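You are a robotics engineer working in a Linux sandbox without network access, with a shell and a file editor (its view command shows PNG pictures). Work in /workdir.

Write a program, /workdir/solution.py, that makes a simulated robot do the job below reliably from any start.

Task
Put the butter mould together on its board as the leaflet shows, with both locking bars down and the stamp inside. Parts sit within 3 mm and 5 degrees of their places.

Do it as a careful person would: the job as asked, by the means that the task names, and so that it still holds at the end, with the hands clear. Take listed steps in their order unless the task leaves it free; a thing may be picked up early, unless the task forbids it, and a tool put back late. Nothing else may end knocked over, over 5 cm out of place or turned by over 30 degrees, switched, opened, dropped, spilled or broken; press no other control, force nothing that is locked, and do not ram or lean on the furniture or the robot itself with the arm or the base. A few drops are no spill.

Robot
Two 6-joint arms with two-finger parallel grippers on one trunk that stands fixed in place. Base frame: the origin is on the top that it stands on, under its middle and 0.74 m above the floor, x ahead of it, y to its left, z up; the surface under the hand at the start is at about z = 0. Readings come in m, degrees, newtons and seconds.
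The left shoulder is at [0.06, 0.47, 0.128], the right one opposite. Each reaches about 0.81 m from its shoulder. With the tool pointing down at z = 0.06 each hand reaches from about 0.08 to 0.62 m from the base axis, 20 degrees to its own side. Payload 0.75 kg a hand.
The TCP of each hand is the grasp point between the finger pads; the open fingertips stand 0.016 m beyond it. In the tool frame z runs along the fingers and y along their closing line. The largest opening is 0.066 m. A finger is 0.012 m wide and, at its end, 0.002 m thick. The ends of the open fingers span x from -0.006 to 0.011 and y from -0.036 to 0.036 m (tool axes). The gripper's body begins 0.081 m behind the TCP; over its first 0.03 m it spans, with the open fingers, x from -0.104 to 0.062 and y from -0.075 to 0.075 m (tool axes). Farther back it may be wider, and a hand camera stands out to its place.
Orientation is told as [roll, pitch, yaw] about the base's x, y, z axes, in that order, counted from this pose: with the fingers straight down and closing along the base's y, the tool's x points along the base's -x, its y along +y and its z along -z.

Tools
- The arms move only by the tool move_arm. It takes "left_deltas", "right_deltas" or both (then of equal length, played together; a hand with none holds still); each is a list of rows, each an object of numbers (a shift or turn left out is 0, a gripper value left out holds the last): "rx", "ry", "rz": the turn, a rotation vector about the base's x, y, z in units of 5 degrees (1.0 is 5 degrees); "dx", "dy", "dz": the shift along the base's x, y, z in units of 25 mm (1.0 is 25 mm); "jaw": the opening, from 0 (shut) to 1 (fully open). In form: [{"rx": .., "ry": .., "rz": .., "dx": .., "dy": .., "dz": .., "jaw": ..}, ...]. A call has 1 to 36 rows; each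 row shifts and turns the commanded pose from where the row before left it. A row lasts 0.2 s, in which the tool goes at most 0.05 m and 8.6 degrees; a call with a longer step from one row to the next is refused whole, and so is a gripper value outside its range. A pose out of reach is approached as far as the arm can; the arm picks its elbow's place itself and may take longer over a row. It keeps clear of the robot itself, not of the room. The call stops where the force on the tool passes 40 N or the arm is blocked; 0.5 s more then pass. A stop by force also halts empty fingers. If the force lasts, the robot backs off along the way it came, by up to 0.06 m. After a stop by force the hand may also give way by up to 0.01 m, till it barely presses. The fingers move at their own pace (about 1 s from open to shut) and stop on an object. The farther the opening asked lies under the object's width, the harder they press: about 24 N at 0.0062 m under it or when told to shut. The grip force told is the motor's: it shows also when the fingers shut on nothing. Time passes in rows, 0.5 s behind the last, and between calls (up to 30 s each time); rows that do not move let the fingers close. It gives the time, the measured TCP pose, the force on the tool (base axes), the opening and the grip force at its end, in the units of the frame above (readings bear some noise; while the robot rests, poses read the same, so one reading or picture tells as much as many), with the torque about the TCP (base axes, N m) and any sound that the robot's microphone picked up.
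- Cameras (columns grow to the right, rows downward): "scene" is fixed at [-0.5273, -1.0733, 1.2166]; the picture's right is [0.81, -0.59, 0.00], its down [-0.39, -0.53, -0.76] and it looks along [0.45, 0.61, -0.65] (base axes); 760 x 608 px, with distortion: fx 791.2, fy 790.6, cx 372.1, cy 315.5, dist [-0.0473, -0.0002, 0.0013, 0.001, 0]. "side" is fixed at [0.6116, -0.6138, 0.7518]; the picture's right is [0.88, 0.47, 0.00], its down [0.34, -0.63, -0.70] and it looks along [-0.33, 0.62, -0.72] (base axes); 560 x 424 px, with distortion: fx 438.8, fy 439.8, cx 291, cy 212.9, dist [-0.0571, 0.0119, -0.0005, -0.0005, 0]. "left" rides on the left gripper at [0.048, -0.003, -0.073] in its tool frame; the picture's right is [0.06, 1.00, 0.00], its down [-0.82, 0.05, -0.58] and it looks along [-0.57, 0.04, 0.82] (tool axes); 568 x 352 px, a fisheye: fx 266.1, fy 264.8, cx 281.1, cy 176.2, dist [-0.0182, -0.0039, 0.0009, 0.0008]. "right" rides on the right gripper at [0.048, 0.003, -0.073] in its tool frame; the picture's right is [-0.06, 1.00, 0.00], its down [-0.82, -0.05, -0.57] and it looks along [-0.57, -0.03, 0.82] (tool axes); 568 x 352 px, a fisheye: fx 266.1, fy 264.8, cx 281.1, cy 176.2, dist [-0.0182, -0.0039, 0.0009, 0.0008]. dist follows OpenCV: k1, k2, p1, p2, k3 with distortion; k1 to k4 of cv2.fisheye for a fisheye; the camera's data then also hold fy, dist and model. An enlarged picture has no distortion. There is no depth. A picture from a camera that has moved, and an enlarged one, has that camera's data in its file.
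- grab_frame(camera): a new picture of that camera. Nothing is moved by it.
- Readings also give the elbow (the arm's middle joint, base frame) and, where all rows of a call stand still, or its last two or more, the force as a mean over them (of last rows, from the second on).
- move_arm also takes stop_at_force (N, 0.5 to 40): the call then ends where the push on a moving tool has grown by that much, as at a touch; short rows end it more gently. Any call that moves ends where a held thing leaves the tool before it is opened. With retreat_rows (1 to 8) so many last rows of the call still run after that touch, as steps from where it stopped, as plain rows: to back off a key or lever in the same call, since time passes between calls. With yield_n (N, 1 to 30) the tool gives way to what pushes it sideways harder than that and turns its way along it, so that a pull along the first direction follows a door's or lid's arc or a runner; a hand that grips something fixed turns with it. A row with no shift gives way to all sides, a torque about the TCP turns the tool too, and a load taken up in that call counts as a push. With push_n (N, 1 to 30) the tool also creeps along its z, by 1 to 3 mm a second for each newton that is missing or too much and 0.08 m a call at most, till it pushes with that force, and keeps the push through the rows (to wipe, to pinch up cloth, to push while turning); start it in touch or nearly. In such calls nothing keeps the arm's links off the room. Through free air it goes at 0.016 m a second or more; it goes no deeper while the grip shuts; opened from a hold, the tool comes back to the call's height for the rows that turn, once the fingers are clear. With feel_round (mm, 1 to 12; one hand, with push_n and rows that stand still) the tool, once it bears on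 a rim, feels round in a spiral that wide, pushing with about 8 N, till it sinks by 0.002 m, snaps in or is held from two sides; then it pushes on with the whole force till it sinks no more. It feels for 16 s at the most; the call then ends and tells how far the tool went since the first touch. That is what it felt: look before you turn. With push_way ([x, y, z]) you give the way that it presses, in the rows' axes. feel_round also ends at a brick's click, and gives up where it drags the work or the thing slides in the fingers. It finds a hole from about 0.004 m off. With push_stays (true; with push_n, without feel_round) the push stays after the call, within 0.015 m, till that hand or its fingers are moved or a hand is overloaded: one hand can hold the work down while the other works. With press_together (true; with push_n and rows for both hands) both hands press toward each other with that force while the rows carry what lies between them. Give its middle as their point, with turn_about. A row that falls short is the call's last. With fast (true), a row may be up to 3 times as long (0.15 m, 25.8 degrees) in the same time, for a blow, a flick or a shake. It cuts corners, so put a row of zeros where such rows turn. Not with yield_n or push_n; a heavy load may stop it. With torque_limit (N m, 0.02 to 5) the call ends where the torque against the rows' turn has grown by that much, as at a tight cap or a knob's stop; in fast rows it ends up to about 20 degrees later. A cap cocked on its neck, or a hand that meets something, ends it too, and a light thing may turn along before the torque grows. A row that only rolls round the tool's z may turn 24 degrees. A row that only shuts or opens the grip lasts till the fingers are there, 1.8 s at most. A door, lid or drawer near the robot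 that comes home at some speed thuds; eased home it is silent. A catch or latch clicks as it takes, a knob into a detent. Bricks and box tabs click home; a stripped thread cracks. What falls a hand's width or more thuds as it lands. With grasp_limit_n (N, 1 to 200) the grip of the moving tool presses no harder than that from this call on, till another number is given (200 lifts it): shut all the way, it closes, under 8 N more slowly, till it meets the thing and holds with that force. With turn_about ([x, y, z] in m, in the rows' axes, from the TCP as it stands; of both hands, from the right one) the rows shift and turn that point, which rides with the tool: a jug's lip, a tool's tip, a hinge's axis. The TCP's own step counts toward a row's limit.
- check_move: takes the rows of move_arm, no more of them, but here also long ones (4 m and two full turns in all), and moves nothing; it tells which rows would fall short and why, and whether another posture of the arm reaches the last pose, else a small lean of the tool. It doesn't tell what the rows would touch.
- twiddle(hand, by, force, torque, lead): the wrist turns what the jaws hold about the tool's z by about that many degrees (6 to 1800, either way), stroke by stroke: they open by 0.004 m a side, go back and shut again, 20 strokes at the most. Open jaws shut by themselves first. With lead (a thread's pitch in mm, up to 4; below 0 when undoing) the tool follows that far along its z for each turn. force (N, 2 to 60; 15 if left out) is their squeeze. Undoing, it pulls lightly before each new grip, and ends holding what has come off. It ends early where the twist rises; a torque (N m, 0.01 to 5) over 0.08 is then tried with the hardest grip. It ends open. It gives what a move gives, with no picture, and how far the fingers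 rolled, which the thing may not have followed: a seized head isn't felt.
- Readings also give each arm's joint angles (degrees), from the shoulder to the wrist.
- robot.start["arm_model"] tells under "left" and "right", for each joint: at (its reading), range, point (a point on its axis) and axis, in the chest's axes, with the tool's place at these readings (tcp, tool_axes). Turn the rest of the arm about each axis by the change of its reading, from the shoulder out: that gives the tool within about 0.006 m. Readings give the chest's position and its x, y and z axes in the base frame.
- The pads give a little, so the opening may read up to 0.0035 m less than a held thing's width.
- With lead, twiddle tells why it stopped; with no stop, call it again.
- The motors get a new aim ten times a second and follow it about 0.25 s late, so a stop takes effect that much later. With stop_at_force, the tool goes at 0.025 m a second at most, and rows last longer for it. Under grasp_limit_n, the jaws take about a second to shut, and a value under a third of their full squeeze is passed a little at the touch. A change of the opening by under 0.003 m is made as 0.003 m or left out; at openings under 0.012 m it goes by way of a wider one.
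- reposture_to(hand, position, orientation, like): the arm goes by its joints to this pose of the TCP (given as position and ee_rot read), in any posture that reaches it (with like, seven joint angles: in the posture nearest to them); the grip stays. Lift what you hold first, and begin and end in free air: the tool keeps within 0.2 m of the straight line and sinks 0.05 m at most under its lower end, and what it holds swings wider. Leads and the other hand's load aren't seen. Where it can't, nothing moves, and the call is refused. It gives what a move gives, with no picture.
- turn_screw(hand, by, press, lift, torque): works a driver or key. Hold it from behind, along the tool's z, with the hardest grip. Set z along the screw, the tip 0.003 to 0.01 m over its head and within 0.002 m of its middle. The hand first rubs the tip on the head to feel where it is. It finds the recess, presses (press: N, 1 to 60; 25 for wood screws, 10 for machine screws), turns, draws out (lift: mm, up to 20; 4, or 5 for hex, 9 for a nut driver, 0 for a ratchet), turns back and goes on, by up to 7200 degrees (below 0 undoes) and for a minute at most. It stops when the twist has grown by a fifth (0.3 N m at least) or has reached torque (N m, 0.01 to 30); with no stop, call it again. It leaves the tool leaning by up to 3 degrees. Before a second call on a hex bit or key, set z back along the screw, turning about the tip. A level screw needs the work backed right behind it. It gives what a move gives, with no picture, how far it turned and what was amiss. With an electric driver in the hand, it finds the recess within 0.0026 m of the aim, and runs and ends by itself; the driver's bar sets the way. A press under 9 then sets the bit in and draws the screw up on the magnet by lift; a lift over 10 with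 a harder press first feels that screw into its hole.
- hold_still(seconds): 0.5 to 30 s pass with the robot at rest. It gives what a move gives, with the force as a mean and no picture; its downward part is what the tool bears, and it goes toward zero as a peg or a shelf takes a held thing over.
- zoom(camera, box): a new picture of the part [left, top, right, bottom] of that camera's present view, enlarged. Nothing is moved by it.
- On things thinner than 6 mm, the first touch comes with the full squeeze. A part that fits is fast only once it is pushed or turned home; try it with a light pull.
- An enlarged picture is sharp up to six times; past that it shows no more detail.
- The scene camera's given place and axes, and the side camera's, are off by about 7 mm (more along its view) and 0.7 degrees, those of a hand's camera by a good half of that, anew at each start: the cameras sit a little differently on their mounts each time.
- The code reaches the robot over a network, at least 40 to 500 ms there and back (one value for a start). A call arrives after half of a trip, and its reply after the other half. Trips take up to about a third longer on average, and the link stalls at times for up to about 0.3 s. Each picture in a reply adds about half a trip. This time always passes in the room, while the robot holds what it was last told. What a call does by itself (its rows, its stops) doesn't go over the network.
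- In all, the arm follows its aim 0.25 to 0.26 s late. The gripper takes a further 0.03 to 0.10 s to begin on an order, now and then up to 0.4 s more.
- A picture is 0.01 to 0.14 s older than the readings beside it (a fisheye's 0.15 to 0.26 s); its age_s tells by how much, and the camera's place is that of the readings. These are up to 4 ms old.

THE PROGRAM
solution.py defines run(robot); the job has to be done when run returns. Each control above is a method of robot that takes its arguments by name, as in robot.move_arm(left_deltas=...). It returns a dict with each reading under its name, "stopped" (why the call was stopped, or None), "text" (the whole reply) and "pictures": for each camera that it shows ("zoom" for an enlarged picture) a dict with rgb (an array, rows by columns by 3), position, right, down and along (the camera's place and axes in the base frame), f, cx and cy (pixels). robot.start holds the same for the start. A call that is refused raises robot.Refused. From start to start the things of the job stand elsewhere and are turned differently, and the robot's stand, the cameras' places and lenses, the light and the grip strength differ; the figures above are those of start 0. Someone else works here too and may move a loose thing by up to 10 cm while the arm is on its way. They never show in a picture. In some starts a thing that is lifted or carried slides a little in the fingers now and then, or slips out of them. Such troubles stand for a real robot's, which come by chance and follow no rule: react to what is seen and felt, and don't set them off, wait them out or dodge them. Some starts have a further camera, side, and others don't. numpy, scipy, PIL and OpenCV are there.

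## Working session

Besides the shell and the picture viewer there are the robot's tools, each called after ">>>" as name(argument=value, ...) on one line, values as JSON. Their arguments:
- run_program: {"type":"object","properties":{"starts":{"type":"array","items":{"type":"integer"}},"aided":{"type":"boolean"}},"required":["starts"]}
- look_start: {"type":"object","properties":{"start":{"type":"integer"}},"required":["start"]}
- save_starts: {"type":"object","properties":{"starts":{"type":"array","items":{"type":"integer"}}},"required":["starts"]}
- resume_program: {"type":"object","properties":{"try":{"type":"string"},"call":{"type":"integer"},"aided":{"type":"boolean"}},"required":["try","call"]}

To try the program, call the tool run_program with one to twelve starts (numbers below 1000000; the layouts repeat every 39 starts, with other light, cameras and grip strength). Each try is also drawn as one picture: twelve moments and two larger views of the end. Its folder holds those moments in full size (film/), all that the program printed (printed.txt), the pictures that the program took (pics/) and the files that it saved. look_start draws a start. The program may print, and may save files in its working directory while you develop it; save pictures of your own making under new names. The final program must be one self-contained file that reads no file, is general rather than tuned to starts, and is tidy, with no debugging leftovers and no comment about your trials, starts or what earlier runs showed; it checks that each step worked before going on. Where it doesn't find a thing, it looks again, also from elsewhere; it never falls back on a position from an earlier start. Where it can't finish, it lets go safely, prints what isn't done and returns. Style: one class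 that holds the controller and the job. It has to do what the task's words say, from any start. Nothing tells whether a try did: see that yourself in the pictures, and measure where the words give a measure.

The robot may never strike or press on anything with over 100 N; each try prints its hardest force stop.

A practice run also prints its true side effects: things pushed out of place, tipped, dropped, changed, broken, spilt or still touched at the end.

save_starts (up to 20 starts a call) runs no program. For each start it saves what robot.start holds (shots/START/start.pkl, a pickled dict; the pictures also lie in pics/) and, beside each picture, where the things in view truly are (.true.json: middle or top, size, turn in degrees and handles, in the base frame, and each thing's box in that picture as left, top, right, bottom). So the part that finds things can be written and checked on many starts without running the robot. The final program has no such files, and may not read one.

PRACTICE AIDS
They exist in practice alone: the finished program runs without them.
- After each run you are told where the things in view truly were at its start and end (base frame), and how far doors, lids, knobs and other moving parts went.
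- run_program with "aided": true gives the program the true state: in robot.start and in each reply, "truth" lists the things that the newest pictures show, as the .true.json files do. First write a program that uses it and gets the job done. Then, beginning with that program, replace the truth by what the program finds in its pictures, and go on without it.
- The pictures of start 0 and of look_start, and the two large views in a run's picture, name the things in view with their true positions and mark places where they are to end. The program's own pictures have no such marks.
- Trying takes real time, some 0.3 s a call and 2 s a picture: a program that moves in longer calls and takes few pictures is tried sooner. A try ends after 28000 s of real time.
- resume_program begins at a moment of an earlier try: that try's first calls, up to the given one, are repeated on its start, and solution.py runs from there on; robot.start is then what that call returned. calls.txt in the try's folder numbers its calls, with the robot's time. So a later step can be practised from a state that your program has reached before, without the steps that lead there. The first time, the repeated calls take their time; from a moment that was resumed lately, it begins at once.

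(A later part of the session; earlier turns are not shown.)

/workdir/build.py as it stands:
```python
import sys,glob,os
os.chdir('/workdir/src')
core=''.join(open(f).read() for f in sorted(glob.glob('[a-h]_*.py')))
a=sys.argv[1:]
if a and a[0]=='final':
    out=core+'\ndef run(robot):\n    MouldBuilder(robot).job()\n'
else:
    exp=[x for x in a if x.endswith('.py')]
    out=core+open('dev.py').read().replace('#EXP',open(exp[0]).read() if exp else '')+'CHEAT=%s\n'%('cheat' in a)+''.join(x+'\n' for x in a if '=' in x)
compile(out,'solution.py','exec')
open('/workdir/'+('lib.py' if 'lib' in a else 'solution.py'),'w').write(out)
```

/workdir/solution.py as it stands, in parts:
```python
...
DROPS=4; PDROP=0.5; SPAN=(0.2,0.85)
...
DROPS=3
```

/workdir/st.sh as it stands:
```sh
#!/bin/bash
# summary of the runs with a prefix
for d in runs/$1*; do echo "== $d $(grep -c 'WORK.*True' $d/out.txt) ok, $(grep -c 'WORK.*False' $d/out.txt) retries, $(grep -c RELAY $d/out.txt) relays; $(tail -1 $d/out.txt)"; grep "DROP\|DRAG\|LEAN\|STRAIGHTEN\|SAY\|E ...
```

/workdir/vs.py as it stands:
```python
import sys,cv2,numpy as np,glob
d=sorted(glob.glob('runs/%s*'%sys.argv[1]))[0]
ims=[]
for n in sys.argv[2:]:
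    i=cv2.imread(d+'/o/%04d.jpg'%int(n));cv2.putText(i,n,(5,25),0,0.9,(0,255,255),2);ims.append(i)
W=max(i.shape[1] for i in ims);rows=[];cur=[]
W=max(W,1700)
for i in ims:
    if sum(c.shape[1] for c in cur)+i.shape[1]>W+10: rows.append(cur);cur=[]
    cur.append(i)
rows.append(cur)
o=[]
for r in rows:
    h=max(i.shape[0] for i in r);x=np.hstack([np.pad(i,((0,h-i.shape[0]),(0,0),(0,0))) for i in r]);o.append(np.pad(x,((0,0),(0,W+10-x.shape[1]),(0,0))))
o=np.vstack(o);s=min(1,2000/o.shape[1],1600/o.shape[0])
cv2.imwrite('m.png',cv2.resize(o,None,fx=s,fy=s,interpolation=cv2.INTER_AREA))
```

View /workdir/m.png

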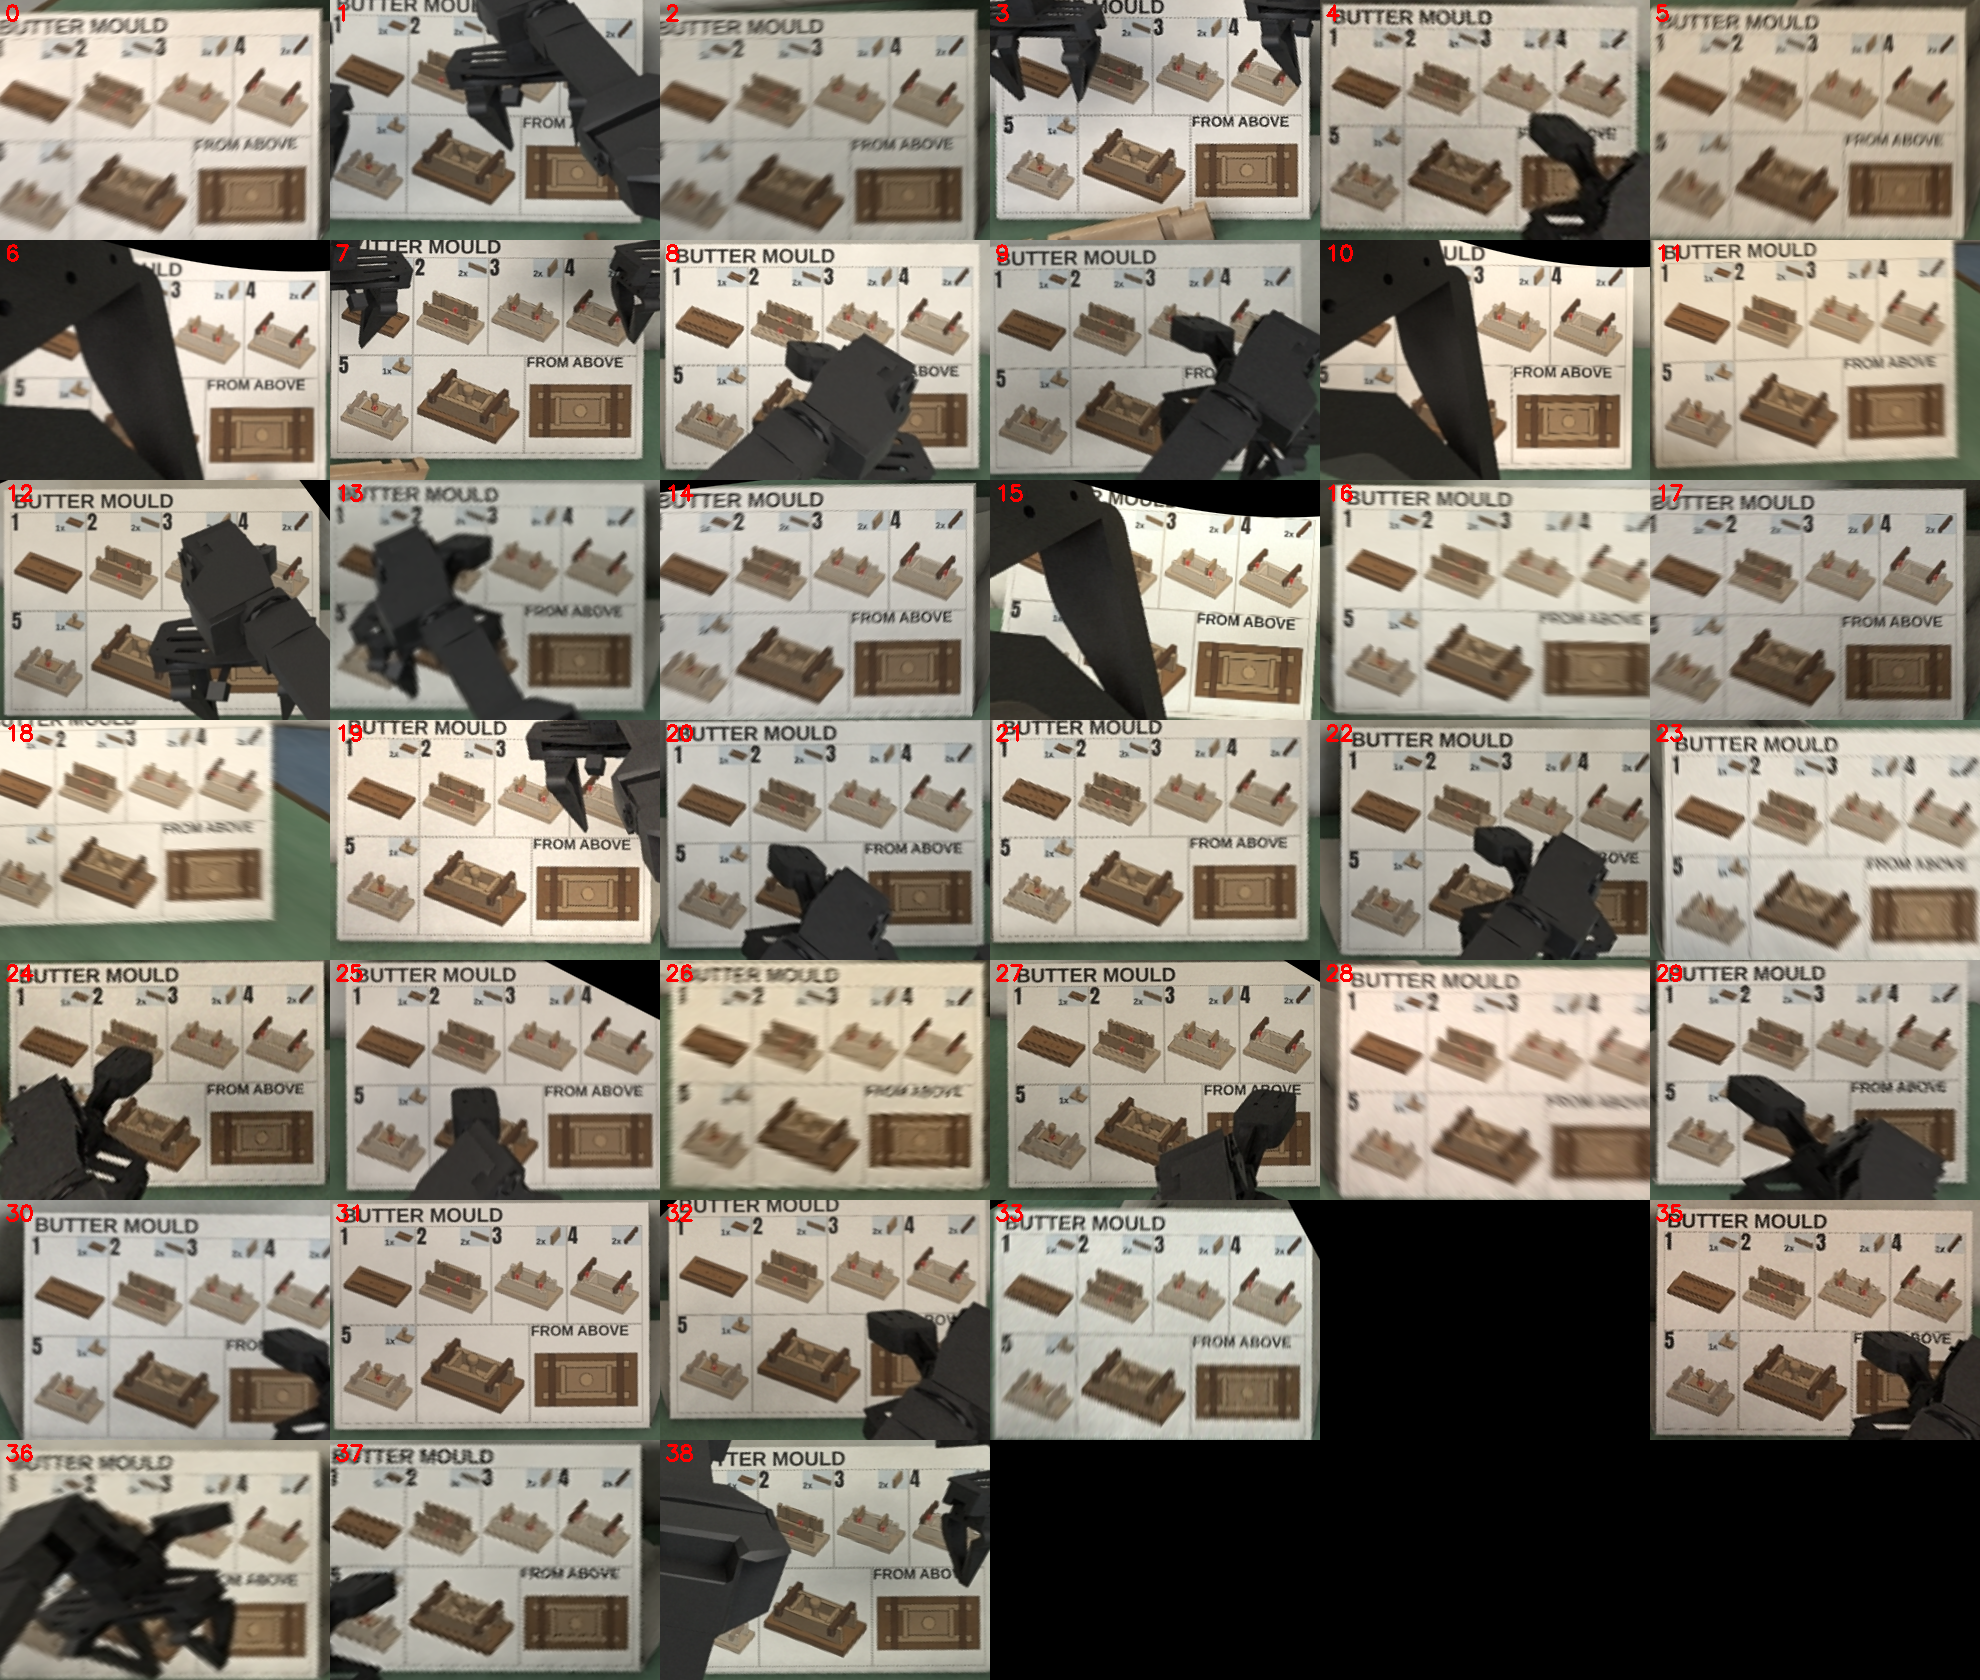

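```bash
cd /workdir; python3 build.py "SETBACKS=14"; tail -3 solution.py; grep -c "DROPS" solution.py; df -h /workdir | tail -1
```

```text
    d.P('END sim',d.robot.last['t'],'robot wall',d.robot.wall)
CHEAT=False
SETBACKS=14
0
/dev/vda        252G   17G   65G  21% /
```

>>> run_program(starts=[312,313,314,315,316,317,318,319,320,321,322,323])

```text
start 312: the program ran to its end; ended at 575 s after 414 calls; force stops 0; side effects: none; picture: runs/034_start312/film.png
truly, at the start (base frame, m): mould board middle [0.281, 0.003, 0.011], turned -81.0 degrees; grooved mould side middle [0.234, 0.324, 0.03], turned 56.0 degrees; mould end middle [0.151, -0.191, 0.026], turned -87.0 degrees; notched locking bar middle [0.222, -0.381, 0.014], turned 51.0 degrees; grooved mould side middle [0.34, 0.3, 0.03], turned 87.0 degrees; mould end middle [0.284, -0.203, 0.026], turned -119.0 degrees; notched locking bar middle [0.402, -0.209, 0.014], turned -163.0 degrees; butter stamp middle [0.501, 0.357, 0.042], turned 171.0 degrees; mould leaflet middle [0.602, 0.041, 0.133], turned -85.0 degrees
truly, at the end (base frame, m): mould board middle [0.281, 0.001, 0.011], turned -82.0 degrees; grooved mould side middle [0.243, -0.004, 0.044], turned -82.0 degrees; mould end middle [0.289, -0.055, 0.048], turned -82.0 degrees; notched locking bar middle [0.269, 0.083, 0.07], turned -82.0 degrees; grooved mould side middle [0.318, 0.006, 0.044], turned 98.0 degrees; mould end middle [0.273, 0.056, 0.048], turned 98.0 degrees; notched locking bar middle [0.293, -0.082, 0.07], turned 98.0 degrees; butter stamp middle [0.28, 0.002, 0.064], turned 98.0 degrees
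The mould is put together.

start 313: the program ran to its end; ended at 563 s after 420 calls; force stops 0; side effects: none; picture: runs/034_start313/film.png
truly, at the start (base frame, m): mould board middle [0.205, -0.047, 0.011], turned -23.0 degrees; grooved mould side middle [0.099, 0.241, 0.03], turned -49.0 degrees; mould end middle [0.191, -0.214, 0.026], turned -109.0 degrees; notched locking bar middle [0.355, -0.271, 0.014], turned -68.0 degrees; grooved mould side middle [0.396, 0.342, 0.03], turned 37.0 degrees; mould end middle [0.058, -0.24, 0.026], turned -133.0 degrees; notched locking bar middle [0.257, -0.372, 0.014], turned 74.0 degrees; butter stamp middle [0.392, 0.196, 0.042], turned 78.0 degrees; mould leaflet middle [0.57, -0.099, 0.133], turned -95.0 degrees
truly, at the end (base frame, m): mould board middle [0.204, -0.045, 0.011], turned -23.0 degrees; grooved mould side middle [0.189, -0.08, 0.044], turned -23.0 degrees; mould end middle [0.153, -0.023, 0.048], turned -24.0 degrees; notched locking bar middle [0.28, -0.078, 0.07], turned -23.0 degrees; grooved mould side middle [0.219, -0.01, 0.044], turned 157.0 degrees; mould end middle [0.256, -0.067, 0.048], turned 157.0 degrees; notched locking bar middle [0.128, -0.012, 0.07], turned 157.0 degrees; butter stamp middle [0.204, -0.043, 0.064], turned -23.0 degrees
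Looking again: the side slipped out of the fingers.
Looking again: the stamp slipped out of the fingers.
The mould is put together.

start 314: the program ran to its end; ended at 515 s after 429 calls; force stops 0; side effects: none; picture: runs/034_start314/film.png
truly, at the start (base frame, m): mould board middle [0.353, 0.009, 0.011], turned -8.0 degrees; grooved mould side middle [0.173, 0.325, 0.03], turned 67.0 degrees; mould end middle [0.161, -0.231, 0.026], turned -92.0 degrees; notched locking bar middle [0.251, -0.16, 0.014], turned -116.0 degrees; grooved mould side middle [0.35, 0.283, 0.03], turned 81.0 degrees; mould end middle [0.248, -0.289, 0.026], turned -94.0 degrees; notched locking bar middle [0.378, -0.338, 0.014], turned -98.0 degrees; butter stamp middle [0.463, 0.316, 0.042], turned -67.0 degrees; mould leaflet middle [0.611, -0.055, 0.133], turned -93.0 degrees
truly, at the end (base frame, m): mould board middle [0.356, 0.008, 0.011], turned -9.0 degrees; grooved mould side middle [0.361, 0.046, 0.044], turned 171.0 degrees; mould end middle [0.41, 0.0, 0.048], turned -8.0 degrees; notched locking bar middle [0.437, -0.004, 0.07], turned -9.0 degrees; grooved mould side middle [0.349, -0.03, 0.044], turned -9.0 degrees; mould end middle [0.3, 0.017, 0.048], turned -8.0 degrees; notched locking bar middle [0.273, 0.02, 0.07], turned -9.0 degrees; butter stamp middle [0.355, 0.008, 0.064], turned 171.0 degrees
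Looking again: the side is the other way round.
The mould is put together.

start 315: the program ran to its end; ended at 601 s after 438 calls; force stops 0; side effects: none; picture: runs/034_start315/film.png
truly, at the start (base frame, m): mould board middle [0.171, -0.022, 0.011], turned -85.0 degrees; grooved mould side middle [0.32, 0.044, 0.03], turned 110.0 degrees; mould end middle [0.181, -0.192, 0.026], turned -96.0 degrees; notched locking bar middle [0.318, -0.255, 0.014], turned 108.0 degrees; grooved mould side middle [0.125, 0.252, 0.03], turned 55.0 degrees; mould end middle [0.042, -0.275, 0.026], turned -99.0 degrees; notched locking bar middle [0.035, -0.161, 0.014], turned -10.0 degrees; butter stamp middle [0.375, 0.344, 0.042], turned -53.0 degrees; mould leaflet middle [0.492, 0.039, 0.133], turned -92.0 degrees
truly, at the end (base frame, m): mould board middle [0.171, -0.021, 0.011], turned -85.0 degrees; grooved mould side middle [0.209, -0.018, 0.044], turned 95.0 degrees; mould end middle [0.166, 0.035, 0.048], turned -85.0 degrees; notched locking bar middle [0.179, -0.104, 0.07], turned 95.0 degrees; grooved mould side middle [0.133, -0.025, 0.044], turned -85.0 degrees; mould end middle [0.177, -0.077, 0.048], turned 95.0 degrees; notched locking bar middle [0.164, 0.061, 0.07], turned -85.0 degrees; butter stamp middle [0.171, -0.021, 0.064], turned -85.0 degrees
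Looking again: the bar slipped out of the fingers.
The mould is put together.

start 316: the program ran to its end; ended at 653 s after 420 calls; force stops 0; side effects: none; picture: runs/034_start316/film.png
truly, at the start (base frame, m): mould board middle [0.221, -0.05, 0.011], turned -96.0 degrees; grooved mould side middle [0.099, 0.21, 0.03], turned 139.0 degrees; mould end middle [0.162, -0.253, 0.026], turned -115.0 degrees; notched locking bar middle [0.268, -0.313, 0.014], turned 4.0 degrees; grooved mould side middle [0.27, 0.211, 0.03], turned -87.0 degrees; mould end middle [0.076, -0.283, 0.026], turned -79.0 degrees; notched locking bar middle [0.404, -0.193, 0.014], turned 10.0 degrees; butter stamp middle [0.386, 0.149, 0.042], turned -120.0 degrees; mould leaflet middle [0.586, -0.013, 0.133], turned -89.0 degrees
truly, at the end (base frame, m): mould board middle [0.22, -0.052, 0.011], turned -96.0 degrees; grooved mould side middle [0.257, -0.056, 0.044], turned 84.0 degrees; mould end middle [0.225, 0.004, 0.048], turned -96.0 degrees; notched locking bar middle [0.21, -0.135, 0.07], turned -96.0 degrees; grooved mould side middle [0.181, -0.048, 0.044], turned -96.0 degrees; mould end middle [0.213, -0.108, 0.048], turned -96.0 degrees; notched locking bar middle [0.228, 0.03, 0.07], turned 84.0 degrees; butter stamp middle [0.218, -0.053, 0.064], turned -96.0 degrees
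The mould is put together.

start 317: the program ran to its end; ended at 576 s after 479 calls; force stops 0; side effects: none; picture: runs/034_start317/film.png
truly, at the start (base frame, m): mould board middle [0.38, -0.011, 0.011], turned 58.0 degrees; grooved mould side middle [0.163, -0.029, 0.03], turned -67.0 degrees; mould end middle [0.134, -0.189, 0.026], turned -90.0 degrees; notched locking bar middle [0.469, -0.241, 0.014], turned -152.0 degrees; grooved mould side middle [0.383, 0.379, 0.03], turned 15.0 degrees; mould end middle [0.36, -0.257, 0.026], turned -96.0 degrees; notched locking bar middle [0.319, -0.366, 0.014], turned -88.0 degrees; butter stamp middle [0.346, 0.216, 0.042], turned 74.0 degrees; mould leaflet middle [0.619, 0.024, 0.133], turned -90.0 degrees
truly, at the end (base frame, m): mould board middle [0.381, -0.011, 0.011], turned 58.0 degrees; grooved mould side middle [0.413, -0.031, 0.044], turned 58.0 degrees; mould end middle [0.411, 0.037, 0.048], turned -122.0 degrees; notched locking bar middle [0.425, 0.06, 0.07], turned -122.0 degrees; grooved mould side middle [0.349, 0.009, 0.044], turned -122.0 degrees; mould end middle [0.351, -0.058, 0.048], turned -122.0 degrees; notched locking bar middle [0.337, -0.081, 0.07], turned -122.0 degrees; butter stamp middle [0.38, -0.011, 0.064], turned 58.0 degrees
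The mould is put together.

start 318: the program ran to its end; ended at 1004 s after 607 calls; force stops 0; side effects: none; picture: runs/034_start318/film.png
truly, at the start (base frame, m): mould board middle [0.182, 0.068, 0.011], turned -70.0 degrees; grooved mould side middle [0.427, 0.003, 0.03], turned -60.0 degrees; mould end middle [0.165, -0.199, 0.026], turned -121.0 degrees; notched locking bar middle [0.251, -0.38, 0.014], turned 117.0 degrees; grooved mould side middle [0.131, 0.284, 0.03], turned 7.0 degrees; mould end middle [0.256, -0.218, 0.026], turned -63.0 degrees; notched locking bar middle [0.33, -0.232, 0.014], turned -169.0 degrees; butter stamp middle [0.388, 0.257, 0.042], turned -135.0 degrees; mould leaflet middle [0.613, 0.035, 0.133], turned -94.0 degrees
truly, at the end (base frame, m): mould board middle [0.18, 0.072, 0.011], turned -70.0 degrees; grooved mould side middle [0.216, 0.085, 0.044], turned 110.0 degrees; mould end middle [0.16, 0.125, 0.048], turned 110.0 degrees; notched locking bar middle [0.208, -0.006, 0.07], turned 110.0 degrees; grooved mould side middle [0.144, 0.059, 0.044], turned -70.0 degrees; mould end middle [0.199, 0.019, 0.048], turned -70.0 degrees; notched locking bar middle [0.151, 0.151, 0.07], turned -70.0 degrees; butter stamp middle [0.178, 0.074, 0.064], turned 110.0 degrees
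Looking again: the bar is not where it was.
Looking again: the stamp is not where it was.
The mould is put together.

start 319: the program ran to its end; ended at 733 s after 467 calls; force stops 0; side effects: none; picture: runs/034_start319/film.png
truly, at the start (base frame, m): mould board middle [0.162, 0.08, 0.011], turned -89.0 degrees; grooved mould side middle [-0.127, 0.076, 0.03], turned 54.0 degrees; mould end middle [0.045, -0.119, 0.026], turned -65.0 degrees; notched locking bar middle [0.225, -0.379, 0.014], turned 25.0 degrees; grooved mould side middle [0.279, 0.2, 0.03], turned -83.0 degrees; mould end middle [-0.044, -0.269, 0.026], turned -77.0 degrees; notched locking bar middle [0.193, -0.148, 0.014], turned 16.0 degrees; butter stamp middle [0.009, 0.218, 0.042], turned -102.0 degrees; mould leaflet middle [0.439, -0.018, 0.133], turned -89.0 degrees
truly, at the end (base frame, m): mould board middle [0.162, 0.081, 0.011], turned -89.0 degrees; grooved mould side middle [0.2, 0.083, 0.044], turned 91.0 degrees; mould end middle [0.16, 0.138, 0.048], turned -88.0 degrees; notched locking bar middle [0.16, 0.165, 0.07], turned -88.0 degrees; grooved mould side middle [0.123, 0.081, 0.044], turned -89.0 degrees; mould end middle [0.162, 0.025, 0.048], turned 92.0 degrees; notched locking bar middle [0.164, -0.002, 0.07], turned -88.0 degrees; butter stamp middle [0.161, 0.083, 0.064], turned -88.0 degrees
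The mould is put together.

start 320: the program ran to its end; ended at 520 s after 380 calls; force stops 0; side effects: none; picture: runs/034_start320/film.png
truly, at the start (base frame, m): mould board middle [0.28, -0.034, 0.011], turned -83.0 degrees; grooved mould side middle [0.246, 0.2, 0.03], turned -156.0 degrees; mould end middle [0.337, -0.226, 0.026], turned -78.0 degrees; notched locking bar middle [0.485, -0.201, 0.014], turned 1.0 degrees; grooved mould side middle [0.424, 0.401, 0.03], turned 33.0 degrees; mould end middle [0.123, -0.248, 0.026], turned -81.0 degrees; notched locking bar middle [0.266, -0.369, 0.014], turned 43.0 degrees; butter stamp middle [0.448, -0.024, 0.042], turned -83.0 degrees; mould leaflet middle [0.636, -0.014, 0.133], turned -87.0 degrees
truly, at the end (base frame, m): mould board middle [0.28, -0.034, 0.011], turned -83.0 degrees; grooved mould side middle [0.318, -0.029, 0.044], turned 97.0 degrees; mould end middle [0.287, -0.09, 0.048], turned -83.0 degrees; notched locking bar middle [0.291, -0.116, 0.07], turned -83.0 degrees; grooved mould side middle [0.243, -0.039, 0.044], turned -83.0 degrees; mould end middle [0.273, 0.022, 0.048], turned -82.0 degrees; notched locking bar middle [0.27, 0.048, 0.07], turned 97.0 degrees; butter stamp middle [0.28, -0.035, 0.064], turned -83.0 degrees
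The mould is put together.

start 321: the program ran to its end; ended at 454 s after 370 calls; force stops 0; side effects: none; picture: runs/034_start321/film.png
truly, at the start (base frame, m): mould board middle [0.197, -0.077, 0.011], turned -81.0 degrees; grooved mould side middle [0.202, 0.234, 0.03], turned 101.0 degrees; mould end middle [0.165, -0.268, 0.026], turned -73.0 degrees; notched locking bar middle [0.355, -0.345, 0.014], turned -114.0 degrees; grooved mould side middle [0.365, 0.337, 0.03], turned -167.0 degrees; mould end middle [0.072, -0.276, 0.026], turned -99.0 degrees; notched locking bar middle [0.386, -0.152, 0.014], turned -36.0 degrees; butter stamp middle [0.377, 0.182, 0.042], turned -159.0 degrees; mould leaflet middle [0.591, -0.024, 0.133], turned -90.0 degrees
truly, at the end (base frame, m): mould board middle [0.197, -0.079, 0.011], turned -81.0 degrees; grooved mould side middle [0.234, -0.074, 0.044], turned 99.0 degrees; mould end middle [0.205, -0.135, 0.048], turned -81.0 degrees; notched locking bar middle [0.184, 0.002, 0.07], turned -81.0 degrees; grooved mould side middle [0.159, -0.086, 0.044], turned -81.0 degrees; mould end middle [0.188, -0.025, 0.048], turned 99.0 degrees; notched locking bar middle [0.209, -0.162, 0.07], turned -81.0 degrees; butter stamp middle [0.197, -0.08, 0.064], turned 99.0 degrees
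The mould is put together.

start 322: the program ran to its end; ended at 587 s after 454 calls; force stops 0; side effects: none; picture: runs/034_start322/film.png
truly, at the start (base frame, m): mould board middle [0.361, -0.025, 0.011], turned 84.0 degrees; grooved mould side middle [0.117, 0.227, 0.03], turned -132.0 degrees; mould end middle [0.203, -0.143, 0.026], turned -98.0 degrees; notched locking bar middle [0.144, 0.017, 0.014], turned 162.0 degrees; grooved mould side middle [0.281, 0.26, 0.03], turned 71.0 degrees; mould end middle [0.268, -0.252, 0.026], turned -79.0 degrees; notched locking bar middle [0.442, -0.27, 0.014], turned -85.0 degrees; butter stamp middle [0.479, 0.33, 0.042], turned -66.0 degrees; mould leaflet middle [0.564, 0.0, 0.133], turned -87.0 degrees
truly, at the end (base frame, m): mould board middle [0.362, -0.024, 0.011], turned 84.0 degrees; grooved mould side middle [0.323, -0.02, 0.044], turned -96.0 degrees; mould end middle [0.367, 0.032, 0.048], turned -96.0 degrees; notched locking bar middle [0.37, 0.059, 0.07], turned -96.0 degrees; grooved mould side middle [0.399, -0.028, 0.044], turned 84.0 degrees; mould end middle [0.355, -0.08, 0.048], turned -96.0 degrees; notched locking bar middle [0.352, -0.107, 0.07], turned -96.0 degrees; butter stamp middle [0.361, -0.025, 0.064], turned -96.0 degrees
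Looking again: the bar is not where it was.
The mould is put together.

start 323: the program ran to its end; ended at 892 s after 648 calls; force stops 0; side effects: none; picture: runs/034_start323/film.png
truly, at the start (base frame, m): mould board middle [0.293, 0.047, 0.011], turned -86.0 degrees; grooved mould side middle [0.37, 0.433, 0.03], turned 13.0 degrees; mould end middle [0.163, -0.197, 0.026], turned -84.0 degrees; notched locking bar middle [0.411, -0.082, 0.014], turned 14.0 degrees; grooved mould side middle [0.442, 0.164, 0.03], turned 67.0 degrees; mould end middle [0.286, -0.169, 0.026], turned -89.0 degrees; notched locking bar middle [0.337, -0.256, 0.014], turned 7.0 degrees; butter stamp middle [0.089, 0.285, 0.042], turned 102.0 degrees; mould leaflet middle [0.622, -0.013, 0.133], turned -89.0 degrees
truly, at the end (base frame, m): mould board middle [0.293, 0.049, 0.011], turned -86.0 degrees; grooved mould side middle [0.256, 0.047, 0.044], turned -86.0 degrees; mould end middle [0.29, 0.106, 0.048], turned 94.0 degrees; notched locking bar middle [0.3, -0.034, 0.07], turned -86.0 degrees; grooved mould side middle [0.332, 0.052, 0.044], turned 94.0 degrees; mould end middle [0.298, -0.007, 0.048], turned -86.0 degrees; notched locking bar middle [0.289, 0.132, 0.07], turned 94.0 degrees; butter stamp middle [0.294, 0.049, 0.064], turned 94.0 degrees
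Looking again: the end slipped out of the fingers.
Looking again: the bar slipped out of the fingers.
Looking again: the bar is not where it was.
The mould is put together.
```

```bash
cd /workdir; ls runs/034_start318; for s in 318 322 323 314; do echo == $s; grep -B3 -A2 "not where\|other way" runs/034_start$s/out.txt | cut -c1-210; done; ./st.sh 034 0
```

```text
calls.txt
film
film.png
o
out.txt
pics
printed.txt
sends.txt
solution.py
== 318
 386  919 PLAN bar left lean 8>8 up [0. 0. 1.] [ 0.  0. 25.] from [0.356 0.008] to [0.154 0.153 0.056] 
 392  932   look l 2 d [ -0.93   0.65  -1.62 | -0.14   0.21   0.09]  si0.33 en0.67 ba0.00 si1.00 bo0.89 ba1.00
 392  932 FORGET bar [0.356 0.008 0.   ]
 392  932 SAY Looking again: the bar is not where it was.
 405  963 SCAN llssssrrxxxx lost [] st(391,262,46) bo(184,75,-70) ba(464,-8,36 up[ 0. -1. -0.])
 405  969 PLAN bar right lean 34>56 up [ 0. -1. -0.] [-9. -7. 14.] from [ 0.464 -0.008] to [ 0.204 -0.192  0.064] RELAY
--
 587 1396 RELEASE [  0.13  -1.28  -0.19 | -0.26   0.03  -0.42] [ 1.5  1.9 11.2] board [183.6  75. ]
 592 1407   look l 2 d [  0.08   0.11   0.29 |  0.04   0.17   0.04]  st0.41 en0.98 si0.94 en0.95 si0.98 bo1.00 ba0.96 ba0.96
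 592 1408 FORGET stamp [0.183 0.076 0.022]
 592 1408 SAY Looking again: the stamp is not where it was.
 605 1435 SCAN llssssxxxx lost [] bo(183,75,-70)
 605 1435 SAY The mould is put together.
== 322
 263  593   look l 2 d [ -0.63   4.13   0.93 |  0.20  -0.04   0.02]  ba1.00 si1.00 bo1.00 en0.83
 265  596   look l 1 d [ -0.13  -0.07   0.29 | -0.05   0.03   0.00]  ba0.00 bo1.00
 265  596 FORGET bar [0.142 0.02  0.   ]
 265  596 SAY Looking again: the bar is not where it was.
 279  624 SCAN llssssrrxxxx lost [] bo(360,-22,84) st(479,331,113) ba(439,-268,5) ba(150,-40,72)
 279  625 PLAN bar left lean 0>0 up [0. 0. 1.] [ 0.  0. 25.] from [ 0.15 -0.04] to [0.369 0.06  0.056] 
== 323
 398  857   look r 2 d [  0.41  -0.35  -0.70 |  0.19  -0.19   0.19]  en0.25 si0.93 ba1.00 bo1.00 si0.94 en0.94 ba1.00
 400  860   look r 1 d [ -0.34  -0.06   0.01 | -0.04   0.06  -0.06]  ba0.34 bo1.00 ba1.00
 400  860 FORGET bar [ 0.415 -0.083  0.   ]
 400  860 SAY Looking again: the bar is not where it was.
 414  889 SCAN rrssssllxxxx lost [] bo(296,48,-86) st(92,284,102) ba(351,-252,101 up[-0.  1.  0.]) ba(397,-14,104)
 414  890 PLAN bar right lean 8>8 up [ 0. -0.  1.] [ 0.  0. 25.] from [ 0.397 -0.014] to [ 0.302 -0.035  0.056] 
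== 314
  59  352 PLAN side left lean 16>16 up [-0. -0.  1.] [ 0.  0. 41.] from [0.35  0.281] to [ 0.346 -0.03   0.014] 
  63  362   look l 2 d [  2.66   0.49   0.89 |  0.59   0.06  -0.03]  bo1.00 st0.98 si0.97 si0.88
  65  366   look l 1 d [  0.42   0.29  -0.33 | -0.04  -0.04   0.09]  bo1.00 st1.00 si0.98 si0.88
  65  366 SAY Looking again: the side is the other way round.
  77  390 SCAN sssllrrxxx lost [] bo(351,8,-9) en(160,-232,-2) en(246,-291,-4) ba(377,-340,172) ba(250,-161,154) st(463,314,113) si(349,281,81)
  77  390 PLAN side left lean 16>16 up [0. 0. 1.] [ 0.  0. 41.] from [0.349 0.281] to [ 0.346 -0.03   0.014] 
== runs/034_start312 7 ok, 0 retries, 1 relays;  414  937 END sim 575.000 robot wall 791.190
== runs/034_start313 7 ok, 0 retries, 0 relays;  420  927 END sim 562.800 robot wall 759.683
== runs/034_start314 7 ok, 1 retries, 0 relays;  429  986 END sim 514.500 robot wall 726.421
== runs/034_start315 8 ok, 0 retries, 0 relays;  438  982 END sim 600.900 robot wall 818.727
== runs/034_start316 8 ok, 0 retries, 0 relays;  420 1031 END sim 653.100 robot wall 877.558
== runs/034_start317 7 ok, 0 retries, 2 relays;  479  980 END sim 575.600 robot wall 792.624
== runs/034_start318 7 ok, 0 retries, 5 relays;  607 1443 END sim 1004.200 robot wall 1232.620
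== runs/034_start319 7 ok, 0 retries, 2 relays;  467 1164 END sim 732.900 robot wall 932.898
== runs/034_start320 7 ok, 0 retries, 0 relays;  380  869 END sim 519.400 robot wall 718.815
== runs/034_start321 7 ok, 0 retries, 0 relays;  370  783 END sim 453.500 robot wall 637.773
== runs/034_start322 7 ok, 0 retries, 1 relays;  454  979 END sim 587.100 robot wall 773.750
== runs/034_start323 7 ok, 0 retries, 5 relays;  648 1383 END sim 892.200 robot wall 1123.827
```

```bash
cd /workdir; grep -n "" runs/034_start318/out.txt | awk '$2>=335 && $2<=392' | cut -c1-200 | grep -v step; echo; grep -B8 -A6 "WORK.*False" runs/034_start314/out.txt | cut -c1-170; echo; for s in 315 316; do grep -A3 "WORK" runs/034_start$s/out.txt | grep -v "look\|--" | cut -c1-150; done
```

```text
203: 342  829 WORK bar True calls 22
204: 345  835   look r 2 d [ -0.19  -0.14  -0.37 | -0.14   0.17  -0.00] grip [ -0.21   0.31  -0.33 |  0.59   0.20   0.08] si0.97 en0.85 si1.00 bo0.99 ba*0.90 en1.00
205: 345  835 RELEASE [ -0.32   1.09  -0.20 |  0.82   0.23   0.03] [-1.1 -3.1 12.8] board [183.   75.3]
206: 350  845   look r 2 d [  0.15  -0.03   0.37 | -0.10  -0.01  -0.03]  en1.00 si0.98 en0.79 si0.83 bo1.00 ba0.94
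207: 350  846 PLAN bar right lean 8>8 up [ 0. -0.  1.] [ 0.  0. 25.] from [ 0.331 -0.228] to [0.356 0.008 0.   ] RELAY
208: 354  855   look r 2 d [  1.34   3.44  -0.95 | -0.81  -0.52  -0.05]  ba1.00
209: 356  858   look r 1 d [  0.04  -0.10   0.34 | -0.01  -0.00  -0.01]  ba1.00
210: 362  868   look r 2 d [  0.00   0.00   0.00 |  0.00   0.00   0.00] grip [  0.36   0.26  -0.98 |  0.30   1.05   0.02] ba*1.00
211: 368  883   look r 4 d [  0.07  -4.58   0.28 | -0.05   0.46   0.26] grip [  0.07  -0.05   0.06 |  0.25  -0.07  -0.08] si0.98 bo1.00 ba*0.99 en1.00 en0.99 ba0.97 si1.00
212: 374  895   look r 4 d [  0.04   0.05   1.02 |  0.20  -0.01   0.01] grip [ -0.05   0.13   0.14 |  0.17  -0.04  -0.10] bo0.99 ba*0.99 en0.98 si0.97 ba0.99 si1.00 en0.97
213: 381  911 SETDOWN [0.002 0.002 1.   ] low 0.5 [-3.7 -3.5  4.9]
214: 386  919   look r 2 d [  0.20  -0.01  -0.36 |  0.07  -0.03   0.01]  ba1.00 si0.91 bo1.00 en0.00 ba0.95
215: 386  919 PLAN bar left lean 8>8 up [0. 0. 1.] [ 0.  0. 25.] from [0.356 0.008] to [0.154 0.153 0.056] 
216: 392  932   look l 2 d [ -0.93   0.65  -1.62 | -0.14   0.21   0.09]  si0.33 en0.67 ba0.00 si1.00 bo0.89 ba1.00
217: 392  932 FORGET bar [0.356 0.008 0.   ]
218: 392  932 SAY Looking again: the bar is not where it was.

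 121  472    step side to 4 [  0.67  -0.02   3.11 | -0.30  -0.48  -0.28] load 5.6 stuck 5
 122  474    step side to 4 [  0.58   0.17   3.20 | -0.20  -0.39  -0.46] load 5.3 stuck 6
 123  476    step side to 4 [  0.76   0.28   2.98 |  0.00  -0.20  -0.31] load 6.9 stuck 7
 124  478    step side to 4 [  0.78   0.10   2.99 | -0.10  -0.19  -0.13] load 6.2 stuck 8
 125  478   look l 1 d [ -0.07   0.00   0.11 |  0.00   0.02   0.01] grip [  0.00   0.00   0.00 |  0.00   0.00   0.00] bo0.98 ba0.67 si0.95 si*0.47
 126  481    step side to 4 [  0.52  -0.02   3.11 | -0.29  -0.27  -0.21] load 5.1 stuck 9
 127  482    step side to 4 [  0.52  -0.02   3.11 | -0.29  -0.27  -0.21] load 7.9 stuck 10
 128  484    step side to 4 [  0.54  -0.12   3.11 | -0.29  -0.27  -0.21] load 5.9 stuck 11
 128  484 WORK side False calls 31
 138  500   look l 4 d [ -0.40  -0.50  -0.55 | -0.03  -0.07   0.02] grip [  0.88  -0.12   0.49 | -0.12  -1.49  -0.05] bo1.00 ba0.99 si0.99 si*0.94
 138  500    step side to 14 [ -0.58  -0.50  22.81 | -0.64   0.74   0.60] load 0.0 
 139  503    step side to 14 [ -4.01  -0.61  18.05 |  0.00   1.82  -0.08] load 0.0 
 140  504    step side to 14 [ -2.91  -1.84  15.84 |  0.01   1.82  -0.18] load -0.1 
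 141  506    step side to 14 [ -1.77  -0.82  11.85 | -0.09   1.83  -0.21] load 0.6 
 141  506    step side to 9.500 [ -1.77  -0.82  11.85 | -0.09   1.83  -0.21] load 0.6 

  47  201 WORK side True calls 12
  50  206 RELEASE [ -0.25   0.59  -0.17 |  0.25   0.13  -0.10] [-1.   1.5  8.4] board [170.2 -20.8]
  94  294 WORK side True calls 18
  97  298 RELEASE [  0.30  -0.07   0.36 | -0.73  -0.13  -0.04] [-0.8  6.5 13.2] board [170.  -20.7]
 152  421 WORK end True calls 26
 155  427 RELEASE [  0.66   0.93  -0.41 |  0.43  -0.13  -0.26] [-1.6 -1.  12.6] board [170.3 -20.9]
 210  532 WORK end True calls 28
 213  537 RELEASE [  0.68   0.22   0.00 | -0.19  -0.41  -0.15] [-0.1 -0.4  7.5] board [170.4 -20.7]
 257  632 WORK bar True calls 19
 260  637 RELEASE [  0.82   0.77  -0.17 |  0.01   0.11  -0.24] [-1.  -2.6 12.1] board [170.2 -20.8]
 336  785 WORK bar True calls 21
 339  790 RELEASE [ -0.10   0.18  -0.13 |  0.01   0.10  -0.07] [-1.3 -0.6  9.2] board [169.6 -21.1]
 395  899 WORK stamp True calls 28
 405  920    step stamp to 58 [  0.72  -0.08  62.52 | -1.23   8.76  -0.62] load 0.0 
 427  961 WORK stamp True calls 22
 430  966 RELEASE [ -1.38  -1.12   1.90 |  1.75   0.12   0.26] [-1.1  1.  10.2] board [170.1 -21. ]
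  51  227 WORK side True calls 16
  54  232 RELEASE [  0.16  -0.15   0.29 | -0.50  -0.09   0.13] [-0.5  4.5  7.4] board [222.1 -48.8]
 100  329 WORK side True calls 20
 103  337 RELEASE [ -0.21   0.07  -0.22 | -0.03   0.37  -0.01] [-1.   2.8  7.6] board [222.5 -48.4]
 162  470 WORK end True calls 30
 165  476 RELEASE [  0.06   0.72  -0.65 |  0.78  -0.92  -0.28] [-0.6 -2.2 13.8] board [222.6 -48. ]
 219  584 WORK end True calls 25
 222  591 RELEASE [ -0.08   0.16  -0.77 | -0.17   0.75  -0.18] [-0.9 -2.3 11.4] board [222.1 -49.6]
 263  683 WORK bar True calls 15
 266  689 RELEASE [ -0.32   0.20   0.63 |  0.66   0.10  -0.43] [-2.7 -5.3 14.6] board [221.9 -49.5]
 318  805 WORK bar True calls 25
 321  812 RELEASE [  0.66   0.69  -0.40 |  0.08  -0.37  -0.12] [ 0.3  0.3 10. ] board [221.6 -50.7]
 374  929 WORK stamp True calls 23
 385  952    step stamp to 58 [ -2.00   1.00  65.96 |  0.75   9.60  -0.47] load 0.0 
 409 1008 WORK stamp True calls 24
 412 1015 RELEASE [ -1.00   1.31  -0.30 |  0.23   0.02   0.26] [ 1.4 -0.2  4.4] board [221.6 -51.3]
```

```bash
cd /workdir; python3 vs.py 034_start318 386 392 592; sed -n '385,393p' runs/034_start318/calls.txt | cut -c1-200; awk '$1>=386 && $1<=392' runs/034_start318/sends.txt; for s in 315 316; do grep -B3 -A3 "WORK stamp" runs/034_start$s/out.txt | cut -c1-170; done
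```

```text
385 622.4 s zoom
386 623.1 s zoom
387 624.1 s check_move
388 629.9 s move_arm
389 630.4 s check_move
390 635.9 s move_arm
391 636.4 s zoom
392 637.0 s zoom
393 640.9 s move_arm
388 r 22 -102.42 7.45 -45.08 -3.65 40.33 -27.83 326.5 -490.4 266.1 1.5 0.1 1.2 0.034
390 l 21 -24.46 118.79 -183.17 -4.02 66.05 78.58 357.6 10.8 93.5 -0.7 -0.5 1.0 0.0457
 393  896    step stamp to 0 [ -0.40  -0.09   2.82 | -0.03  -0.02   0.05] load -1.2 
 394  897    step stamp to 0 [ -0.66   1.00   1.01 |  0.11   0.02   0.05] load 0.3 
 395  899    step stamp to 0 [ -0.27   0.70  -0.58 |  0.06  -0.07   0.06] load 4.2 
 395  899 WORK stamp True calls 28
 398  904   look l 2 d [ -0.26  -0.19   0.80 | -0.10  -0.09   0.02] grip [  0.02  -1.39   1.78 |  1.37   0.49   0.17] en0.83 en0.98 ba1.00 si1.00 si0.97 bo0.99 ba0.97 st*
 405  920   look l 4 d [  0.86   0.64  -1.08 |  0.10   0.22  -0.02] grip [  0.37   0.82  -1.61 | -1.90  -0.70  -0.22] en0.99 en0.94 ba0.94 si0.99 si0.97 bo0.99 ba0.88 st*
 405  920    step stamp to 58 [  0.72  -0.08  62.52 | -1.23   8.76  -0.62] load 0.0 
--
 425  958    step stamp to 0 [ -0.10  -0.48   2.40 |  0.11  -0.06   0.24] load 0.2 
 426  960    step stamp to 0 [ -0.48  -0.01   0.09 |  0.16   0.03   0.25] load 0.3 
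 427  961    step stamp to 0 [ -0.38   0.50  -0.71 |  0.24  -0.02   0.25] load 6.8 
 427  961 WORK stamp True calls 22
 430  966   look l 2 d [ -0.44  -0.34   1.10 | -0.06  -0.19  -0.01] grip [ -0.05  -1.31   1.61 |  1.84  -0.28   0.23] en0.92 en0.98 ba1.00 si1.00 si1.00 bo1.00 ba0.99 st*
 430  966 RELEASE [ -1.38  -1.12   1.90 |  1.75   0.12   0.26] [-1.1  1.  10.2] board [170.1 -21. ]
 435  975   look l 2 d [ -0.14  -0.12   0.20 | -0.06   0.02  -0.01]  en0.93 en0.96 ba1.00 si0.99 si0.99 st0.89 bo1.00 ba0.86
 372  924    step stamp to 0 [  0.25   0.18   2.93 |  0.17   0.17  -0.06] load 0.0 
 373  926    step stamp to 0 [  0.05   0.16   0.73 |  0.17   0.17  -0.07] load 1.0 
 374  929    step stamp to 0 [  0.05   0.16   0.53 |  0.17   0.17  -0.07] load 5.2 
 374  929 WORK stamp True calls 23
 377  935   look l 2 d [ -0.46   0.11  -0.53 | -0.11   0.18  -0.02] grip [  0.27  -0.37   3.40 |  1.81  -0.05  -0.06] si1.00 si1.00 ba0.74 en0.88 en0.80 ba1.00 bo1.00 st*
 385  952   look l 4 d [  0.46   0.37   0.40 |  0.09  -0.12   0.00] grip [ -1.05  -0.42  -3.62 | -2.24   0.68   0.26] si0.98 si0.96 ba0.88 en0.87 en0.96 ba0.96 bo0.99 st*
 385  952    step stamp to 58 [ -2.00   1.00  65.96 |  0.75   9.60  -0.47] load 0.0 
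--
 407 1002    step stamp to 0 [ -0.92   1.24   8.11 |  0.08   0.22   0.07] load 1.0 
 408 1005    step stamp to 0 [  0.27   0.30   1.50 |  0.04   0.09   0.05] load 0.8 
 409 1008    step stamp to 0 [ -0.10   0.48   0.40 |  0.12   0.14   0.04] load 3.1 
 409 1008 WORK stamp True calls 24
 412 1015   look l 2 d [ -0.48  -0.09  -0.30 |  0.10   0.04  -0.02] grip [ -0.01   0.30  -0.30 |  0.29  -0.15   0.02] si1.00 si0.99 ba0.89 en0.96 en0.88 ba1.00 bo1.00 st*
 412 1015 RELEASE [ -1.00   1.31  -0.30 |  0.23   0.02   0.26] [ 1.4 -0.2  4.4] board [221.6 -51.3]
 417 1026   look l 2 d [  0.19   0.13   0.18 | -0.09  -0.02   0.01]  si0.99 si0.98 ba0.87 en0.89 en0.96 st0.90 ba0.97 bo1.00
```

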